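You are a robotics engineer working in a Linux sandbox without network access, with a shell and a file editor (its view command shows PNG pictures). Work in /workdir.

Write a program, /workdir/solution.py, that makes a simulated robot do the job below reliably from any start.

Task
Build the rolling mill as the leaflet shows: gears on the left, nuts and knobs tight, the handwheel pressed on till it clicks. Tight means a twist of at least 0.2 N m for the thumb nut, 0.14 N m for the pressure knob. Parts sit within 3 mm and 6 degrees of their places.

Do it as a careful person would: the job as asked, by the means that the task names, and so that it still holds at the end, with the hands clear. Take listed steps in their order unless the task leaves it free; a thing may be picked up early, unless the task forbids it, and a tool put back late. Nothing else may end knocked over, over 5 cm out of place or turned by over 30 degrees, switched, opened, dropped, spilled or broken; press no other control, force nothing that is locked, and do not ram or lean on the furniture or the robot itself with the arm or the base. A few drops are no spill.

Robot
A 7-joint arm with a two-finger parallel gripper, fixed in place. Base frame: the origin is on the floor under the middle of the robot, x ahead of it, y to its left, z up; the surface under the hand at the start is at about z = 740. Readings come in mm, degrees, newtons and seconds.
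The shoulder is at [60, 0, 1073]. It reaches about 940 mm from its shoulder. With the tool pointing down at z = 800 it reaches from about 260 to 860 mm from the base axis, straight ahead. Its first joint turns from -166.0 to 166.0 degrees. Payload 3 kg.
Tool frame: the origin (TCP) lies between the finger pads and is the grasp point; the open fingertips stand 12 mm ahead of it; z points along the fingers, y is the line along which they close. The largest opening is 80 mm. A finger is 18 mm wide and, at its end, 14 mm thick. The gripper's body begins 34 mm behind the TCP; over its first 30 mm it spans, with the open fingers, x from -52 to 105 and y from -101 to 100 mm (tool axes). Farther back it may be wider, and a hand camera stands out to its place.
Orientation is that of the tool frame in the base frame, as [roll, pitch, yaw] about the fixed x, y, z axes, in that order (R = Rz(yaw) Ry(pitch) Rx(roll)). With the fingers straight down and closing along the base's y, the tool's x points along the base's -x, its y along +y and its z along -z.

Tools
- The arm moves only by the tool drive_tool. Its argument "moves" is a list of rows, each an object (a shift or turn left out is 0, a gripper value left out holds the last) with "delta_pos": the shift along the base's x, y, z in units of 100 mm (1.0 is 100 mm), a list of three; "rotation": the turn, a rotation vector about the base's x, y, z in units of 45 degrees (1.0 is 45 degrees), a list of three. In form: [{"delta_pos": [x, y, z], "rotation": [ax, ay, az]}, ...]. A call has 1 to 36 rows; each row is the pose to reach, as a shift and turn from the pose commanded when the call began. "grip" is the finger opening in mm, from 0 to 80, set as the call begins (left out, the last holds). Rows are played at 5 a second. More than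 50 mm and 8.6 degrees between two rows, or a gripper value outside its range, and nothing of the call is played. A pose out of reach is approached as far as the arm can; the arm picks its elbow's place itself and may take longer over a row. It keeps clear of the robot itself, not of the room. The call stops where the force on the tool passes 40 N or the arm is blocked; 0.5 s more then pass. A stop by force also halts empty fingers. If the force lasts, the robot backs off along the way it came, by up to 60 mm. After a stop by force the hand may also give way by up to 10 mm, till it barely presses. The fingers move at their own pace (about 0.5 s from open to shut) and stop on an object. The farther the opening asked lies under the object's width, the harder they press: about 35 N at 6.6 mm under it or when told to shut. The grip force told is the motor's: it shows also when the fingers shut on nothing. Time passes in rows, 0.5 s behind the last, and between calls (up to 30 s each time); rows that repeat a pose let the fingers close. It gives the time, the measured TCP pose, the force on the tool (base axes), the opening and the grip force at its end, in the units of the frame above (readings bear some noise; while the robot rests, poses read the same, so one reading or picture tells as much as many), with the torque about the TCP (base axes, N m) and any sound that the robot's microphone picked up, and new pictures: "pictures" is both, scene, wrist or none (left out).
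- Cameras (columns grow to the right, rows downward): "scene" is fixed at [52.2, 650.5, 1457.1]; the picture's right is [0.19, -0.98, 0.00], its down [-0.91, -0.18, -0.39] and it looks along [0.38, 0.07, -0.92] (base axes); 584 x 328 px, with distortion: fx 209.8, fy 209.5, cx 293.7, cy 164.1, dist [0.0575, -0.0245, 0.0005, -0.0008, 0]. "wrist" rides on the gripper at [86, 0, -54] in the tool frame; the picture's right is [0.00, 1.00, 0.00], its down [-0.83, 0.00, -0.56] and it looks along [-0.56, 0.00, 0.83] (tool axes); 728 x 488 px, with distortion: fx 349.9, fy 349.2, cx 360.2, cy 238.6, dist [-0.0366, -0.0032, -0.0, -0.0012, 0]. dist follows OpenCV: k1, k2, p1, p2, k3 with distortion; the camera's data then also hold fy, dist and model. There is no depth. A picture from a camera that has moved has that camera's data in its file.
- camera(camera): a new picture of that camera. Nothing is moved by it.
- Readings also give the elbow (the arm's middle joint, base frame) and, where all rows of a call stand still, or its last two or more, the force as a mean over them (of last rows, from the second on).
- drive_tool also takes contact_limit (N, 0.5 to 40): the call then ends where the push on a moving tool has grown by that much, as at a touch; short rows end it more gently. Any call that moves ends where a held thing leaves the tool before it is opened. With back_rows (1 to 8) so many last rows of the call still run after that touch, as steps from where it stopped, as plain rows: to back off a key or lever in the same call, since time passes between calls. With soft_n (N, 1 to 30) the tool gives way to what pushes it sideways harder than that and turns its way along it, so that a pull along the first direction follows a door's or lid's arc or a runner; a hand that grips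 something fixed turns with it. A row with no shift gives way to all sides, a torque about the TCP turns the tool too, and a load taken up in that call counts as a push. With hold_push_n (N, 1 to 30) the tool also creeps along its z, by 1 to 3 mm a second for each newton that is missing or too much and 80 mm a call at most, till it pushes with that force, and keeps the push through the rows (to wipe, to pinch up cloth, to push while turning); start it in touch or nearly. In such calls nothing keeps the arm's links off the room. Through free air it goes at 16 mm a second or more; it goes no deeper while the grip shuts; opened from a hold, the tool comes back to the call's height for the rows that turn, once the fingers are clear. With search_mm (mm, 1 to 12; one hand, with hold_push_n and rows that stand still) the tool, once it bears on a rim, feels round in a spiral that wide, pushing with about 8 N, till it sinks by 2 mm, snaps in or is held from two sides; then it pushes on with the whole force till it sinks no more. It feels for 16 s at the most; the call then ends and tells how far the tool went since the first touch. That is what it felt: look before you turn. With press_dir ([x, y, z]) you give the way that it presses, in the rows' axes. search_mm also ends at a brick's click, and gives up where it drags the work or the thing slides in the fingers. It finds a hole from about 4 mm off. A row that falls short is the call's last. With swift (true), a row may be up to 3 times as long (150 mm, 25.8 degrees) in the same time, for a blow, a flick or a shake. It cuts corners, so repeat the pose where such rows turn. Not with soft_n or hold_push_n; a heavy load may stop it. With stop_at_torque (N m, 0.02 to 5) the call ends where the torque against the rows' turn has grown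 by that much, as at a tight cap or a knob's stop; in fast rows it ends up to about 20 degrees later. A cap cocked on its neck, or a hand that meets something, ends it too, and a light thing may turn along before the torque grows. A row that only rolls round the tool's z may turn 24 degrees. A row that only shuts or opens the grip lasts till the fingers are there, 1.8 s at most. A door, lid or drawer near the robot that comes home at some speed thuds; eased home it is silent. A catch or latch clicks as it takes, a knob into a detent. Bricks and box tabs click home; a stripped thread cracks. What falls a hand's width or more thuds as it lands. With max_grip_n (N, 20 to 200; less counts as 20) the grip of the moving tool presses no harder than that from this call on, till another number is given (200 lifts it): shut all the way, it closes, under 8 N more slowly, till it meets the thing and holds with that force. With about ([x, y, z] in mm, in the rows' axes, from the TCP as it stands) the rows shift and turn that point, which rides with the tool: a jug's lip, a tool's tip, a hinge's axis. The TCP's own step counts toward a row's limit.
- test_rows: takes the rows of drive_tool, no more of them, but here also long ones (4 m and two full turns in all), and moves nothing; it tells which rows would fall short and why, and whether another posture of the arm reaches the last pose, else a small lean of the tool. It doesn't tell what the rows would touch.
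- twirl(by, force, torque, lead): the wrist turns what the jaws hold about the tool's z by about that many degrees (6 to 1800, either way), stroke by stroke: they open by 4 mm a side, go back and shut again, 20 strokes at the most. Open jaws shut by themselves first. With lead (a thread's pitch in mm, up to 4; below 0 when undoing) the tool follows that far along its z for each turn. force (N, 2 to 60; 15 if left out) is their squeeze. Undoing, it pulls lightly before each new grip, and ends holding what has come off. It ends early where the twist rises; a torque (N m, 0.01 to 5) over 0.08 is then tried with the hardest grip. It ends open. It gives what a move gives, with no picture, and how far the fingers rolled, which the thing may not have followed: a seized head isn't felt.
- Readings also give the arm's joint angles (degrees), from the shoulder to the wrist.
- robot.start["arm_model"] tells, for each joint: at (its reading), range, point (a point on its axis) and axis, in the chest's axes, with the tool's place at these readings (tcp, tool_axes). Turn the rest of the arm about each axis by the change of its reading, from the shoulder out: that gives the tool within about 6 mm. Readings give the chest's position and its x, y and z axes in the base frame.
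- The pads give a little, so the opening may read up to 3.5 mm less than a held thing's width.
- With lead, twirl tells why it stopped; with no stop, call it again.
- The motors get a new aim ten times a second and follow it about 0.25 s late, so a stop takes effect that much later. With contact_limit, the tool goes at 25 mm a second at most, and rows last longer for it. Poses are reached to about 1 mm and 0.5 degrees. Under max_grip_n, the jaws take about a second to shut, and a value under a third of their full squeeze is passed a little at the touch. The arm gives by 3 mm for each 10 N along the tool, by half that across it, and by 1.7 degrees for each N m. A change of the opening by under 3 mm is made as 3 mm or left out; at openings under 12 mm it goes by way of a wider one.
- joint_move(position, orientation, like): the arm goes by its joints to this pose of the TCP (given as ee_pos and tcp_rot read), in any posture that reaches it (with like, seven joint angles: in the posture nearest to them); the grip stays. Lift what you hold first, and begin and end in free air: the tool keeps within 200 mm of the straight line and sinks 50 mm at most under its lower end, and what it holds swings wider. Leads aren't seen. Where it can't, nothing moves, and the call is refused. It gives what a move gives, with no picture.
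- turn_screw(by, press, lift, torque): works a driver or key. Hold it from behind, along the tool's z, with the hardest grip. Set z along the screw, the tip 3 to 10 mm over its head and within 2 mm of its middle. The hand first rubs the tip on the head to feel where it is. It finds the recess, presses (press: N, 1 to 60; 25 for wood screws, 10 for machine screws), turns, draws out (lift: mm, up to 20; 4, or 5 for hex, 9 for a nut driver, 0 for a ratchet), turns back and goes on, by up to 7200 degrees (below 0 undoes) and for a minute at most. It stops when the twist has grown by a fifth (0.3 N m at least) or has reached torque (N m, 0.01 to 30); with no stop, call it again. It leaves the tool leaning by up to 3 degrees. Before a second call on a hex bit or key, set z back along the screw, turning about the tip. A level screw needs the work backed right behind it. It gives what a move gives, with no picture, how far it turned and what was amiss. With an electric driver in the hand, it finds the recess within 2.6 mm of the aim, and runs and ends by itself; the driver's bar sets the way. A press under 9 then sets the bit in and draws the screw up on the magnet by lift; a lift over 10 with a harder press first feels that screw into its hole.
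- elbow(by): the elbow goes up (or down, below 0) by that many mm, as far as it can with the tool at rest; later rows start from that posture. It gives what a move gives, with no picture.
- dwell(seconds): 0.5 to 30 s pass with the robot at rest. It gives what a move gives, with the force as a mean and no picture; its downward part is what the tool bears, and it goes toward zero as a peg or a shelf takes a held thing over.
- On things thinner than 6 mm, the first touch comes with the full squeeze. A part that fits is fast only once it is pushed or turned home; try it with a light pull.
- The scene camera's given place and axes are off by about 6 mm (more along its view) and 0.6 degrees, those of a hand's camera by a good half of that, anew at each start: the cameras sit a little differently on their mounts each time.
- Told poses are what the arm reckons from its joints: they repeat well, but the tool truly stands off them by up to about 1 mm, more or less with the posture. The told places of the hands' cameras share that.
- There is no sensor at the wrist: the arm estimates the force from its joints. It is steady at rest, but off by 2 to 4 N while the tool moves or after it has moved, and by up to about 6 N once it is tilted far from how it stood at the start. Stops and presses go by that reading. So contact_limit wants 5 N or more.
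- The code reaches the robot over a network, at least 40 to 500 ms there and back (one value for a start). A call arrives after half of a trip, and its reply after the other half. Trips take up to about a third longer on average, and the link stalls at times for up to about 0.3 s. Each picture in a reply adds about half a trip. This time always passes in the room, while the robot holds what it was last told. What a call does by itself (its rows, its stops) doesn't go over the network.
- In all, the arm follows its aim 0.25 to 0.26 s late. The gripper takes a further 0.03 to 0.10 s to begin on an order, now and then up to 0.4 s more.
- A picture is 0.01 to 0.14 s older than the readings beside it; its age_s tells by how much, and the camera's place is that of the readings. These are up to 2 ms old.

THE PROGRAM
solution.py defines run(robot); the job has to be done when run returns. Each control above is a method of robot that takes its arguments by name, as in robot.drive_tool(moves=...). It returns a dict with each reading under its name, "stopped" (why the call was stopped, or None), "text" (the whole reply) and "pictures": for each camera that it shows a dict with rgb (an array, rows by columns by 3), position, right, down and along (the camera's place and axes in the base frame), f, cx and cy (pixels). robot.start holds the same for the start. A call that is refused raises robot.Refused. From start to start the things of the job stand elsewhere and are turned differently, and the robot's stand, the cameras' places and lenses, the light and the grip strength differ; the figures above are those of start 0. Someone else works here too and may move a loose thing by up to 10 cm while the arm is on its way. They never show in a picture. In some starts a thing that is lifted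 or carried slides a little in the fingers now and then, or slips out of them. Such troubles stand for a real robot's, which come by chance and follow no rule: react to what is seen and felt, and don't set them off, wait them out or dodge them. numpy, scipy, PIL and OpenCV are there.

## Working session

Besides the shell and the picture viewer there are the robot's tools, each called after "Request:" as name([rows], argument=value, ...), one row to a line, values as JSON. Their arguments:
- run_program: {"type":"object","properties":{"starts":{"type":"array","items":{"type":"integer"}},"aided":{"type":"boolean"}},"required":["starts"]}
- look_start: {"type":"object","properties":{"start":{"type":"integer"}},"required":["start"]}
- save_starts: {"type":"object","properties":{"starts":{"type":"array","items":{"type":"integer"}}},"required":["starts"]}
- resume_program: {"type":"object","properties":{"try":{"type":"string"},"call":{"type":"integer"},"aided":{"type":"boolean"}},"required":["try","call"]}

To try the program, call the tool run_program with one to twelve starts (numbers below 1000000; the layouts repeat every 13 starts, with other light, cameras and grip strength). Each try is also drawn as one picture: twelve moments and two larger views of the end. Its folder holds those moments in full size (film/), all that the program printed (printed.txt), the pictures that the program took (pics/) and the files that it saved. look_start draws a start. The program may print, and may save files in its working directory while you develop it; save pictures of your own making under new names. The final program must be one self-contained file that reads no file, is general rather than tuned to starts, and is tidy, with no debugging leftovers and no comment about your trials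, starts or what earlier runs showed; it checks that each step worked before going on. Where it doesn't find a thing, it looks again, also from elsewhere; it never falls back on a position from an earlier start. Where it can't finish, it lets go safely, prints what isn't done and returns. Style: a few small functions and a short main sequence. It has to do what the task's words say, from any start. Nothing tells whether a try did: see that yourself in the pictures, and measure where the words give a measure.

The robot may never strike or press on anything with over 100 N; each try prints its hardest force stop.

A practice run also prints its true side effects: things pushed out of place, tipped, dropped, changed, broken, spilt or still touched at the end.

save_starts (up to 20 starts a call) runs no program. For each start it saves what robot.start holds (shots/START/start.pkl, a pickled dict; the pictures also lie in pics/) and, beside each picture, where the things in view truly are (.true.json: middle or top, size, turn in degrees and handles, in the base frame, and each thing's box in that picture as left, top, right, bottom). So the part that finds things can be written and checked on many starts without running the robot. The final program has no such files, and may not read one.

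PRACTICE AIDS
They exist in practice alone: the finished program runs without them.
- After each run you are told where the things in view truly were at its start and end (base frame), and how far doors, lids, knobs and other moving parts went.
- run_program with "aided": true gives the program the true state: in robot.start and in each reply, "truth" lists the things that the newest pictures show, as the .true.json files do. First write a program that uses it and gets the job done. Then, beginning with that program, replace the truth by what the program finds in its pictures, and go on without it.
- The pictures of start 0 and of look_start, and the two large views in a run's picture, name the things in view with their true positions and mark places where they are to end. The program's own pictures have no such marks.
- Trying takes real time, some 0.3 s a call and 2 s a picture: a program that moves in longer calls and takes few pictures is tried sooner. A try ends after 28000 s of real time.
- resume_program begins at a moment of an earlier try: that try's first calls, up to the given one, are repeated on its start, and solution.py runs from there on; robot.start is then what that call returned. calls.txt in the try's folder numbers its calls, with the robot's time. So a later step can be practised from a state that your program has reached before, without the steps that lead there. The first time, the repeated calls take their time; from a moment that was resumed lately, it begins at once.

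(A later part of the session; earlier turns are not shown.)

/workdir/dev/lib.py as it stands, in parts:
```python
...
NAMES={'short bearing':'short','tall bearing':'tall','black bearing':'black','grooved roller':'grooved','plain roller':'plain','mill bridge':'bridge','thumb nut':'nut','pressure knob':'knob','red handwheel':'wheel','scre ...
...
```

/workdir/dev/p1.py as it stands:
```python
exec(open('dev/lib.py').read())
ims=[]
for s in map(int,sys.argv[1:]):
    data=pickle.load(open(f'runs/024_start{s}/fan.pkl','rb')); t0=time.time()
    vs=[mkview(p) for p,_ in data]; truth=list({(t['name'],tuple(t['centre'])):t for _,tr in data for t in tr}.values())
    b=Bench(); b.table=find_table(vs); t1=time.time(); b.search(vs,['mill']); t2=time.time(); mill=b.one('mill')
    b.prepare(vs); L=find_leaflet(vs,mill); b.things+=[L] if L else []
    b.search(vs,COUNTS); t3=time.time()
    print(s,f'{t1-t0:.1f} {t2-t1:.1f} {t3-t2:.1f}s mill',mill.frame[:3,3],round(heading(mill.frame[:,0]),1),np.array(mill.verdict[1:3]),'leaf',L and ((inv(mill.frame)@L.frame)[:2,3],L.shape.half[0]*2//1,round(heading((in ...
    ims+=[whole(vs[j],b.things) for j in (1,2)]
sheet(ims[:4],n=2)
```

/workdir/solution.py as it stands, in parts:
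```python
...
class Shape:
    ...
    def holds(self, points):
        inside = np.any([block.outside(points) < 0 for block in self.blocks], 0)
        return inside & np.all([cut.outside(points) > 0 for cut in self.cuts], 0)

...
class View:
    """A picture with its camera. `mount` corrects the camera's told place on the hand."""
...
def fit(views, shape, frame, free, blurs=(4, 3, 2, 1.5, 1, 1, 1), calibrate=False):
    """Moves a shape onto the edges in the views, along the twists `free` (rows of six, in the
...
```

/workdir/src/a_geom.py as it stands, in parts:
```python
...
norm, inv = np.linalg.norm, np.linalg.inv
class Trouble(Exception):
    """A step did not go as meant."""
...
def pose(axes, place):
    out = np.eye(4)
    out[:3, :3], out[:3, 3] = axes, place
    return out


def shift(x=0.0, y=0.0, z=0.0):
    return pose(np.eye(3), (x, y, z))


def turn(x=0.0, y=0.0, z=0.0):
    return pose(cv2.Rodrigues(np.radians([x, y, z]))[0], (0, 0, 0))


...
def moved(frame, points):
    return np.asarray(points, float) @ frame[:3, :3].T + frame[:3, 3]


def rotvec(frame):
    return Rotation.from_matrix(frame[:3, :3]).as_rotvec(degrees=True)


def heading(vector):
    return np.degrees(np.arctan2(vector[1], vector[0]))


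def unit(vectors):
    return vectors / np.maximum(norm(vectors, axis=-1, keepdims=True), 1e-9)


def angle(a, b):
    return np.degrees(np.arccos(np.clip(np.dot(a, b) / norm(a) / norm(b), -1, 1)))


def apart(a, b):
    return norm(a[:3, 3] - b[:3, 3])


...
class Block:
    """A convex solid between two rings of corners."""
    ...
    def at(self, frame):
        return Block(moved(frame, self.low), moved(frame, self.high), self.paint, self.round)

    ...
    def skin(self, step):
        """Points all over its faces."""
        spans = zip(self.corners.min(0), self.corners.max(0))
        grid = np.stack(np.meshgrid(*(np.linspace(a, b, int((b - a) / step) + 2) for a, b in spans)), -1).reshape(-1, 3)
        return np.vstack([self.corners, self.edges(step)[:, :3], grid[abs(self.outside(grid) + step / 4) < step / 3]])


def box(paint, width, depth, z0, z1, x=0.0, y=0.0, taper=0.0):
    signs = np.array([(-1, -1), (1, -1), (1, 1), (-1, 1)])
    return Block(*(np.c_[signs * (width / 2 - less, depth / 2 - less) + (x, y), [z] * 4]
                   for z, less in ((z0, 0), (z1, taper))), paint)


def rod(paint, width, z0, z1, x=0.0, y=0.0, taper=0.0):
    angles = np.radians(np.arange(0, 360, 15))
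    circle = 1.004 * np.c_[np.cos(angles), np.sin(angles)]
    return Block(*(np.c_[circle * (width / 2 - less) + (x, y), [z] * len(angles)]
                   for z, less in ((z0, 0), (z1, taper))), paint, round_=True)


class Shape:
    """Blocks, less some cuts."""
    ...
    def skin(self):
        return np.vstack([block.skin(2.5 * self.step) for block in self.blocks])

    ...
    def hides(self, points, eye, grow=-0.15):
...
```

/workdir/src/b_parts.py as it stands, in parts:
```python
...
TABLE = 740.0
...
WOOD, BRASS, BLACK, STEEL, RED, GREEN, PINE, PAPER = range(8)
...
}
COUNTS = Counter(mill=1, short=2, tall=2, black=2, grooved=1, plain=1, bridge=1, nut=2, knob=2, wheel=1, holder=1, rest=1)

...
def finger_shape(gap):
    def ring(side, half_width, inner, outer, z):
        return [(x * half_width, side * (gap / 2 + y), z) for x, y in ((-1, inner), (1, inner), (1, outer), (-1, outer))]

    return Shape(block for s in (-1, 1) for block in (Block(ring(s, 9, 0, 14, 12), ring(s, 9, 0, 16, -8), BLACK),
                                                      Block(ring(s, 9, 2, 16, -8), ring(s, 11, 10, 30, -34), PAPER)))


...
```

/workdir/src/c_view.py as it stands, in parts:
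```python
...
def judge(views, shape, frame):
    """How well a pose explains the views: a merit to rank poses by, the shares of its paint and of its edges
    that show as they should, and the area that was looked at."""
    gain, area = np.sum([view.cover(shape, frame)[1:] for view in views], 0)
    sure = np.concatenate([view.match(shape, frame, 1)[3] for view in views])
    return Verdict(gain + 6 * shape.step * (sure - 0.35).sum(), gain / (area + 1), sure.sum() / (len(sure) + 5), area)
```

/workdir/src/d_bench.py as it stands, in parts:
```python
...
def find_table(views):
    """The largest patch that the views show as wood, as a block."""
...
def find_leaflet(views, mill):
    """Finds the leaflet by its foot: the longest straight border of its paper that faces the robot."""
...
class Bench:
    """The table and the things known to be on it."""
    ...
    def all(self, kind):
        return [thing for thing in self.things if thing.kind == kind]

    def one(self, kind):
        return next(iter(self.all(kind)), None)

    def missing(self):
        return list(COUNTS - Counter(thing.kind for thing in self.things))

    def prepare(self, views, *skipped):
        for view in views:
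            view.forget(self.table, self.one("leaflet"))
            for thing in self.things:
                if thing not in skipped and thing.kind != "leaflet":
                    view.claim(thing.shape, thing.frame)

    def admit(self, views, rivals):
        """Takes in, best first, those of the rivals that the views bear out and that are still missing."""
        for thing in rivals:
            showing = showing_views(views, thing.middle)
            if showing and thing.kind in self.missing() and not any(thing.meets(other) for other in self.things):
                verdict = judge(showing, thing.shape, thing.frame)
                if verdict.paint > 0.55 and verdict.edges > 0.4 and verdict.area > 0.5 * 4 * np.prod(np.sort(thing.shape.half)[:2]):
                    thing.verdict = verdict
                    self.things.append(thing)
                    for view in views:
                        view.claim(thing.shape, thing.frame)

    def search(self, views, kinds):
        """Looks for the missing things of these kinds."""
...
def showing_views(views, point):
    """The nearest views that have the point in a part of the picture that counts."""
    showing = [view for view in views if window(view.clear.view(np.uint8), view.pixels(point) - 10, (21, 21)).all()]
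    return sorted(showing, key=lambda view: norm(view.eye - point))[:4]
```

```bash
cd /workdir; cat > src/e_arm.py <<'E'


# ---------------------------------------------------------------- the arm

DOWN = turn(y=180)  # fingers down, the camera on the side of -x and looking towards +x
LENS = shift(86, 0, -54) @ turn(y=-34.2)  # the hand camera in the tool's frame, looking along its z
HAND = Shape([box(PAPER, 62, 204, -60, -34, taper=0).at(np.eye(4)) and
              Block(*([(x * thick, y * 102, z) for x, y in SQUARE] for thick, z in ((19, -34), (31, -60))), PAPER),
              box(PAPER, 62, 204, -105, -60), box(PAPER, 25, 32, -85, -49, -39.5), box(PAPER, 56, 20, -98, -75, 53),
              box(BLACK, 45, 45, -25, 1).at(LENS), rod(PAPER, 104, -235, -105)])


class Joints:
    """The arm's kinematics, from the model that the robot gives."""

    def __init__(self, start):
        model = start["arm_model"]
        chest = pose(np.array(start["chest axes"]).T, start["chest position"])
        self.zero, self.limits = np.array(model["at"], float), np.array(model["range"], float)
        self.points, self.axes = moved(chest, model["point"]), unit(np.array(model["axis"]) @ chest[:3, :3].T)
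        self.tool = chest @ pose(np.array(model["tool_axes"]).T, model["tcp"])
        self.shoulder = self.points[0]

    def forward(self, angles):
        """The tool's pose, and each joint's place and axis."""
        frame, points, axes = np.eye(4), [], []
        for point, axis, by in zip(self.points, self.axes, np.radians(angles - self.zero)):
            points.append(frame[:3, :3] @ point + frame[:3, 3])
            axes.append(frame[:3, :3] @ axis)
            rotation = cv2.Rodrigues(axis * by)[0]
            frame = frame @ pose(rotation, point - rotation @ point)
        return frame @ self.tool, np.array(points), np.array(axes)

    def solve(self, goal, angles):
        """Angles near the given ones that reach the goal with the third joint left as it is, or None."""
        angles, others = np.array(angles, float), [0, 1, 3, 4, 5, 6]
        for _ in range(25):
            tool, points, axes = self.forward(angles)
            miss = np.r_[(goal[:3, 3] - tool[:3, 3]) / 300, cv2.Rodrigues(goal[:3, :3] @ tool[:3, :3].T)[0].ravel()]
            if norm(miss) < 2e-3:
                return angles
            jacobian = np.c_[np.cross(axes, tool[:3, 3] - points) / 300, axes][others].T
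            step = np.linalg.solve(jacobian.T @ jacobian + 1e-3 * np.eye(6), jacobian.T @ miss)
            angles[others] += np.degrees(step) / max(1, 2 * abs(step).max())
        return None

    def follow(self, angles, goals):
        """The angles at each of the goals in turn, or None if one is out of reach."""
        chain = [angles]
        for goal in goals:
            chain.append(self.solve(goal, chain[-1]))
            if chain[-1] is None:
                return None
        return np.array(chain[1:])

    def slack(self, chain):
        """How far the angles stay from the joints' limits and from a stretched elbow."""
        return min((chain - self.limits[:, 0]).min(), (self.limits[:, 1] - chain).min(), chain[:, 3].min() - 38)

    def posture(self, goals):
        """Elbow-up angles for goals that follow each other, or None."""
        if max(norm(moved(goal, (0, 0, -207)) - self.shoulder) for goal in goals) > 805:
            return None
        bearing, roll_middle = heading(goals[0][:3, 3] - self.shoulder), self.limits[6].mean()
        best, best_cost = None, np.inf
        for swing in (0, 25, -25, 50, -50, 75, -75):
            chain = self.follow([bearing - swing, 20, swing, 115, 0, 55, bearing - heading(-goals[0][:3, 0])], goals)
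            if chain is not None and abs(np.diff(chain, axis=0)).max(initial=0) < 90:
                chain[:, 6] -= 360 * round((chain[:, 6].mean() - roll_middle) / 360)
                cost = abs(swing) + 6 * max(0, 12 - self.slack(chain))
                if self.slack(chain) > 3 and cost < best_cost:
                    best, best_cost = chain, cost
            if best_cost <= abs(swing) + 25:
                break
        return best


class Arm:
    """The robot's controls, and what it holds."""

    def __init__(self, robot):
        self.robot, self.joints, self.mount = robot, Joints(robot.start), np.eye(4)
        self.held, self.in_hand, self.held_gap = None, np.eye(4), 0.0
        self.note(robot.start)

    def note(self, reply):
        """Takes in the readings; gives why the call was stopped, or None."""
        self.reply, self.gap, self.force = reply, reply["finger_gap"], np.array(reply["contact_force"])
        self.tool = pose(Rotation.from_euler("xyz", reply["tcp_rot"], degrees=True).as_matrix(), reply["ee_pos"])
        self.angles = np.array(reply["joint angles"], float)
        if self.held:
            self.held.frame = self.tool @ self.in_hand
            if self.gap < self.held_gap - 5:
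                raise Trouble(f"the {NAMES[self.held.kind]} slipped out of the fingers")
        return reply["stopped"]

    def drive(self, way, spin, count, **options):
        """Shifts and turns the tool in so many even rows; gives why it stopped short, or None."""
        for first in range(0, count, 34):
            parts = np.arange(1, min(34, count - first) + 1) / count
            rows = [{"delta_pos": (way * part / 100).tolist(), "rotation": (spin * part / 45).tolist()} for part in parts]
            stopped = self.note(self.robot.drive_tool(moves=rows + rows[-1:], **options))
            if stopped:
                return stopped
        return None

    def line(self, goal, step=30, **options):
        way, spin = goal[:3, 3] - self.tool[:3, 3], rotvec(goal @ inv(self.tool))
        return self.drive(way, spin, int(max(norm(way) / step, norm(spin) / 8)) + 1, **options)

    def settle(self, goal, step=30):
        """Moves straight to the goal and takes out what is left of the miss."""
        for _ in range(3):
            stopped = self.line(goal, step)
            if stopped:
                raise Trouble(stopped)
            if apart(goal, self.tool) < 0.45 and norm(rotvec(goal @ inv(self.tool))) < 0.35:
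                return

    def press(self, goal, limit, step=2.0):
        """Pushes on to the goal, or till the force against the tool reaches the limit; gives whether it got there."""
        way, rest = unit(goal[:3, 3] - self.tool[:3, 3]), self.force
        for _ in range(6):
            spare = limit - (rest - self.force) @ way
            if spare < 4 or self.line(goal, step, contact_limit=float(np.clip(spare, 5, 38))):
                return False
            if (goal[:3, 3] - self.tool[:3, 3]) @ way < 0.6:
                return True
        return False

    def roll(self, by, step=24, sink=0.0, **options):
        return self.drive(self.tool[:3, 2] * sink, self.tool[:3, 2] * by, int(abs(by) / step) + 1, **options)

    def swing(self, angles, goal=None):
        """Goes to a posture by the joints."""
        goal = self.joints.forward(angles)[0] if goal is None else goal
        yaw = heading(goal[:3, 0])
        level = turn(z=-yaw) @ goal
        tilts = [heading((level[1, 1], -level[1, 2])), heading((level[0, 0], -level[2, 0])), yaw]
        stopped = self.note(self.robot.joint_move(position=goal[:3, 3].tolist(), orientation=tilts, like=angles.tolist()))
        if stopped:
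            raise Trouble(stopped)

    def grip(self, gap):
        self.note(self.robot.drive_tool(moves=[{}] * 3, grip=gap))

    def release(self, gap):
        self.held = None
        self.grip(gap)

    def look(self):
        reply = self.robot.camera(camera="wrist")
        return View(reply["pictures"]["wrist"], self.mount, self.tool, self.gap)
E
python3 - <<'E'
s=open('/workdir/src/e_arm.py').read()
s=s.replace('''HAND = Shape([box(PAPER, 62, 204, -60, -34, taper=0).at(np.eye(4)) and
              Block(''','HAND = Shape([Block(')
open('/workdir/src/e_arm.py','w').write(s)
s=open('/workdir/src/a_geom.py').read()
s=s.replace('''def box(paint, width, depth, z0, z1, x=0.0, y=0.0, taper=0.0):
    signs = np.array([(-1, -1), (1, -1), (1, 1), (-1, 1)])
    return Block(*(np.c_[signs *''','''SQUARE = np.array([(-1, -1), (1, -1), (1, 1), (-1, 1)])


def box(paint, width, depth, z0, z1, x=0.0, y=0.0, taper=0.0):
    return Block(*(np.c_[SQUARE *''')
s=s.replace("    return np.degrees(np.arctan2(vector[1], vector[0]))","    return float(np.degrees(np.arctan2(vector[1], vector[0])))")
open('/workdir/src/a_geom.py','w').write(s)
s=open('/workdir/src/b_parts.py').read()
s=s.replace('''COUNTS = ''','''NAMES = dict(mill="mill's base", short="short bearing", tall="tall bearing", black="black bearing", bridge="bridge",
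             grooved="grooved roller", plain="plain roller", nut="thumb nut", knob="pressure knob", wheel="handwheel",
             holder="screw holder", rest="roller rest")
COUNTS = ''')
open('/workdir/src/b_parts.py','w').write(s)
s=open('/workdir/dev/lib.py').read().replace('NAMES','KINDS')
open('/workdir/dev/lib.py','w').write(s)
s=open('/workdir/dev/p1.py').read().replace('NAMES','KINDS')
open('/workdir/dev/p1.py','w').write(s)
E
cat > src/f_ways.py <<'E'


# ---------------------------------------------------------------- free ways, and places to look from

def raised(frame, height):
    return shift(z=max(0.0, height - frame[2, 3])) @ frame


def between(a, b, step=15):
    """Poses on the straight way from a to b, which are turned alike."""
    return [pose(b[:3, :3], place) for place in np.linspace(a[:3, 3], b[:3, 3], int(apart(a, b) / step) + 2)]


def aimed(target, bearing, lean, distance):
    """The tool's pose that has the camera look at the target, along the bearing and `lean` off straight down."""
    return shift(*target) @ turn(z=bearing) @ turn(y=-lean) @ DOWN @ shift(z=-distance) @ inv(LENS)


class Ways:
    """Tells where the hand and the arm have room among the things known just now."""

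    def __init__(self, arm, bench, gap=None):
        self.arm, self.joints = arm, arm.joints
        self.cloud = np.vstack([np.zeros((0, 3))] + [moved(thing.frame, thing.shape.skin)
                                                     for thing in bench.things if thing is not arm.held])
        self.gap, self.load = gap or arm.gap, [(arm.held.shape, arm.in_hand)] if arm.held else []

    def hand_room(self, tool, gap=None, load=None):
        """The gap that the fingers and their load leave to the table and the things; the hand's body counts as 3 mm stouter."""
        local, room = moved(inv(tool), self.cloud[norm(self.cloud - tool[:3, 3], axis=1) < 280]), 40.0
        for shape, frame in [(finger_shape(round(gap or self.gap)), np.eye(4)), (HAND, np.eye(4)), *(self.load if load is None else load)]:
            above = moved(tool @ frame, shape.corners)[:, 2].min() - TABLE
            room = min(room, min(above, shape.room(moved(inv(frame), local), room + 3)) - 3 * (shape is HAND))
        return room

    def arm_room(self, angles):
        """The gap that the forearm and the wrist leave to the table and the things."""
        points = self.joints.forward(angles)[1]
        balls = np.vstack([np.linspace(points[3], points[4], 8), (points[4] + points[6]) / 2])
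        tall = self.cloud[self.cloud[:, 2] > balls[:, 2].min() - 110]
        return min(balls[:, 2].min() - TABLE, norm(tall[:, None] - balls, axis=2).min(initial=1e3)) - 68

    def reaches(self, goals):
        chain = self.joints.posture(goals)
        return chain is not None and min(map(self.arm_room, chain)) > 0

    def route(self, goals):
        """The lowest free way to the first goal, in a posture that serves the others too: the pose to rise to,
        the postures to swing through, and the pose from which to sink. None if there is none."""
        arm, goal = self.arm, goals[0]
        for height in TABLE + np.array([0, 60, 85, 110, 140, 170, 200, 240, 280, 330, 390]):
            start, end = raised(arm.tool, height), raised(goal, height)
            if min(self.hand_room(start), self.hand_room(end)) < 10:
                continue
            first, last = self.joints.follow(arm.angles, [start]), self.joints.posture([end, *goals])
            if first is None or last is None or (start[2, 3] > arm.tool[2, 3] and self.joints.slack(first) < -2):
                continue
            path = np.linspace(first[0], last[0], int(abs(last[0] - first[0]) @ (8, 8, 6, 7, 4, 4, 2) / 20) + 2)
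            if all(self.hand_room(self.joints.forward(angles)[0]) > 9 and self.arm_room(angles) > 15 for angles in path):
                return start, np.linspace(first[0], last[0], int(abs(last[0] - first[0])[:6].max() / 60) + 2)[1:], end
        return None


def travel(arm, bench, *goals):
    """Goes to the first goal through free air."""
    route = Ways(arm, bench).route(goals)
    if route is None:
        raise Trouble("no free way leads there")
    start, postures, end = route
    if apart(start, arm.tool) > 1:
        arm.line(start)
    for angles in postures[:-1]:
        arm.swing(angles)
    arm.swing(postures[-1], end)
    if apart(end, goals[0]) > 1:
        arm.settle(goals[0])


def look_around(arm, bench, target, count, distance=240, about=None):
    """Pictures of a place from directions well apart, in which little hides it (or the thing that it is about)."""
    ways, views = Ways(arm, bench), []
    marks = moved(about.frame, about.shape.skin[::7]) if about else target + np.c_[15 * SQUARE, [0] * 4]
    bearing, others = heading(target - arm.joints.shoulder), [thing for thing in bench.things if thing is not about]
    options = []
    for turned, lean in itertools.product(range(0, 360, 45), (8, 32, 48)):
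        tool = aimed(target, bearing + turned, lean, distance)
        eye = moved(tool, LENS[:3, 3])
        hidden = np.any([each.shape.hides(moved(inv(each.frame), marks), moved(inv(each.frame), eye)) for each in others] +
                        [np.zeros(len(marks))], 0).mean()
        options.append((tool, eye, -100 * hidden - 0.4 * abs(lean - 32) - 0.03 * norm(rotvec(tool @ inv(arm.tool)))))
    while options and len(views) < count:
        spread = [min([60] + [angle(eye - target, view.eye - target) for view in views]) for _, eye, _ in options]
        tool, _, _ = options.pop(int(np.argmax([option[2] + more for option, more in zip(options, spread)])))
        if ways.hand_room(tool) > 25 and ways.route([tool]):
            travel(arm, bench, tool)
            views.append(arm.look())
    return views


# ---------------------------------------------------------------- taking stock

def overlook(arm, bench, targets, distance, turned=180):
    """Pictures from straight above those of the targets that the hand gets to."""
    views = []
    for target in targets:
        ways, bearing = Ways(arm, bench), heading(target - arm.joints.shoulder)
        for more, lean in ((turned, 0), (180, -15), (180, 15), (180, -30)):
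            tool = aimed(target, bearing + more, lean, distance)
            if ways.hand_room(tool) > 25 and ways.route([tool]):
                travel(arm, bench, tool)
                views.append(arm.look())
                break
    return views


def find_mill(arm, bench):
    """Looks over the table from high up for the mill's base and the leaflet, and then trues the camera on the base."""
    arm.line(raised(arm.tool, TABLE + 390), grip=80)
    views, foot = [], shift(*arm.joints.shoulder[:2], TABLE)
    for reach, bearings in ((560, (85, 55, 25, -5)), (660, (100, 70, 40, 10, -20, -50))):
        views += overlook(arm, bench, [moved(foot @ turn(z=bearing), (reach, 0, 0)) for bearing in bearings], 480)
        bench.table = find_table(views)
        bench.search(views, ["mill"])
        if bench.one("mill"):
            break
    mill = bench.one("mill")
    if not mill:
        raise Trouble("the mill's base was not found")
    mill.frame = shift(*mill.frame[:2, 3], TABLE) @ turn(z=heading(mill.frame[:, 0]))
    bench.note_leaflet(views)
    close = look_around(arm, bench, mill.middle, 4, 280, mill)
    bench.prepare(views + close, mill)
    for blurs in ((8, 6, 4), (3, 2, 1.5, 1, 1)):
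        used = close + showing_views(views, mill.middle)
        mill.frame = fit(used, mill.shape, mill.frame, LEVEL, blurs=blurs, calibrate=True)
    arm.mount = close[0].mount
    for view in views:
        view.mount = arm.mount
    if judge(close, mill.shape, mill.frame).edges < 0.4:
        raise Trouble("the camera could not be trued on the mill's base")
    return views + close


def survey(arm, bench, earlier=(), turned=180):
    """Looks over the table round the mill, and finds what is missing."""
    mill = bench.one("mill").frame
    places = [(-270, -110), (-270, 90), (0, 110), (290, 130), (290, -110), (0, -170)]
    views = overlook(arm, bench, [moved(mill, (x, y, 0)) for x, y in places], 360, turned)
    if earlier:
        bench.table = find_table(views + earlier)
        bench.note_leaflet(views + earlier)
    bench.search(views + list(earlier), COUNTS)
    return views
E
python3 - <<'E'
s=open('/workdir/src/d_bench.py').read()
s=s.replace('''    def admit(self''','''    def note_leaflet(self, views):
        self.things = [thing for thing in self.things if thing.kind != "leaflet"]
        self.prepare(views)
        self.things += filter(None, [find_leaflet(views, self.one("mill"))])

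    def admit(self''')
open('/workdir/src/d_bench.py','w').write(s)
E
cat > dev/mk.sh <<'E'
#!/bin/bash
# builds solution.py: sources + the given dev files
cd /workdir; cat src/[a-z]_*.py "$@" > solution.py; python3 -m pyflakes solution.py 2>/dev/null | head; python3 -c "import ast;ast.parse(open('solution.py').read())"
E
cat > dev/e7.py <<'E'


import pickle,time
LOG=[]
def run(robot):
    arm,bench=Arm(robot),Bench(); look=Arm.look; cam=robot.camera
    def lk(self):
        r=cam(camera='wrist'); LOG.append((r['pictures']['wrist'],self.tool,self.gap,r.get('truth'))); return View(r["pictures"]["wrist"], self.mount, self.tool, self.gap)
    Arm.look=lk
    try:
        t=time.process_time(); views=find_mill(arm,bench); print('mill',len(LOG),bench.one('mill').frame[:3,3].round(1),arm.mount[:3,3].round(1),rotvec(arm.mount).round(2),round(time.process_time()-t))
        survey(arm,bench,views); print(len(LOG),bench.missing(),round(time.process_time()-t),arm.reply['time_s'])
    finally:
        pickle.dump((LOG,arm.mount,[(t.kind,t.frame,t.shape.half) for t in bench.things],{k:v for k,v in robot.start.items() if k!='pictures'}),open('survey.pkl','wb'))
E
dev/mk.sh dev/e7.py; cat > dev/fake.py <<'E'
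# a kinematic stand-in for the robot, to catch slips of the pen offline
exec(open('dev/lib.py').read())
st=pickle.load(open('shots/0/start.pkl','rb')); J=Joints(st)
class R: start=st
a=Arm(R()); b=Bench(); t=time.time()
g=aimed(np.array([300,500,740.]),235,0,480); print(g, np.allclose((g@LENS)[:3,2],(0,0,-1)))
print(Ways(a,b).route([g]),time.time()-t)
for G in (g,turn(z=30)@turn(y=90)@DOWN,turn(10,20,30)):
    yaw=heading(G[:3,0]); level=turn(z=-yaw)@G
    tilts=[heading((level[1,1],-level[1,2])),heading((level[0,0],-level[2,0])),yaw]
    print(abs(Rotation.from_euler('xyz',tilts,degrees=True).as_matrix()-G[:3,:3]).max())
E
python3 dev/fake.py
```

```text
[[   0.47    0.82    0.32  276.61]
 [   0.68   -0.57    0.46  466.6 ]
 [   0.56    0.     -0.83 1127.  ]
 [   0.      0.      0.      1.  ]] True
(array([[  -1. ,    0. ,   -0. ,  349. ],
       [   0. ,    1. ,   -0. ,  437.4],
       [   0. ,   -0. ,   -1. , 1037.5],
       [   0. ,    0. ,    0. ,    1. ]]), array([[  65.07,  -21.19,    0.  ,  145.07,  -14.55,   22.99, -158.19]]), array([[   0.47,    0.82,    0.32,  276.61],
       [   0.68,   -0.57,    0.46,  466.6 ],
       [   0.56,    0.  ,   -0.83, 1127.  ],
       [   0.  ,    0.  ,    0.  ,    1.  ]])) 0.019377946853637695
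2.220446049250313e-16
2.7755575615628914e-16
1.1102230246251565e-16
```

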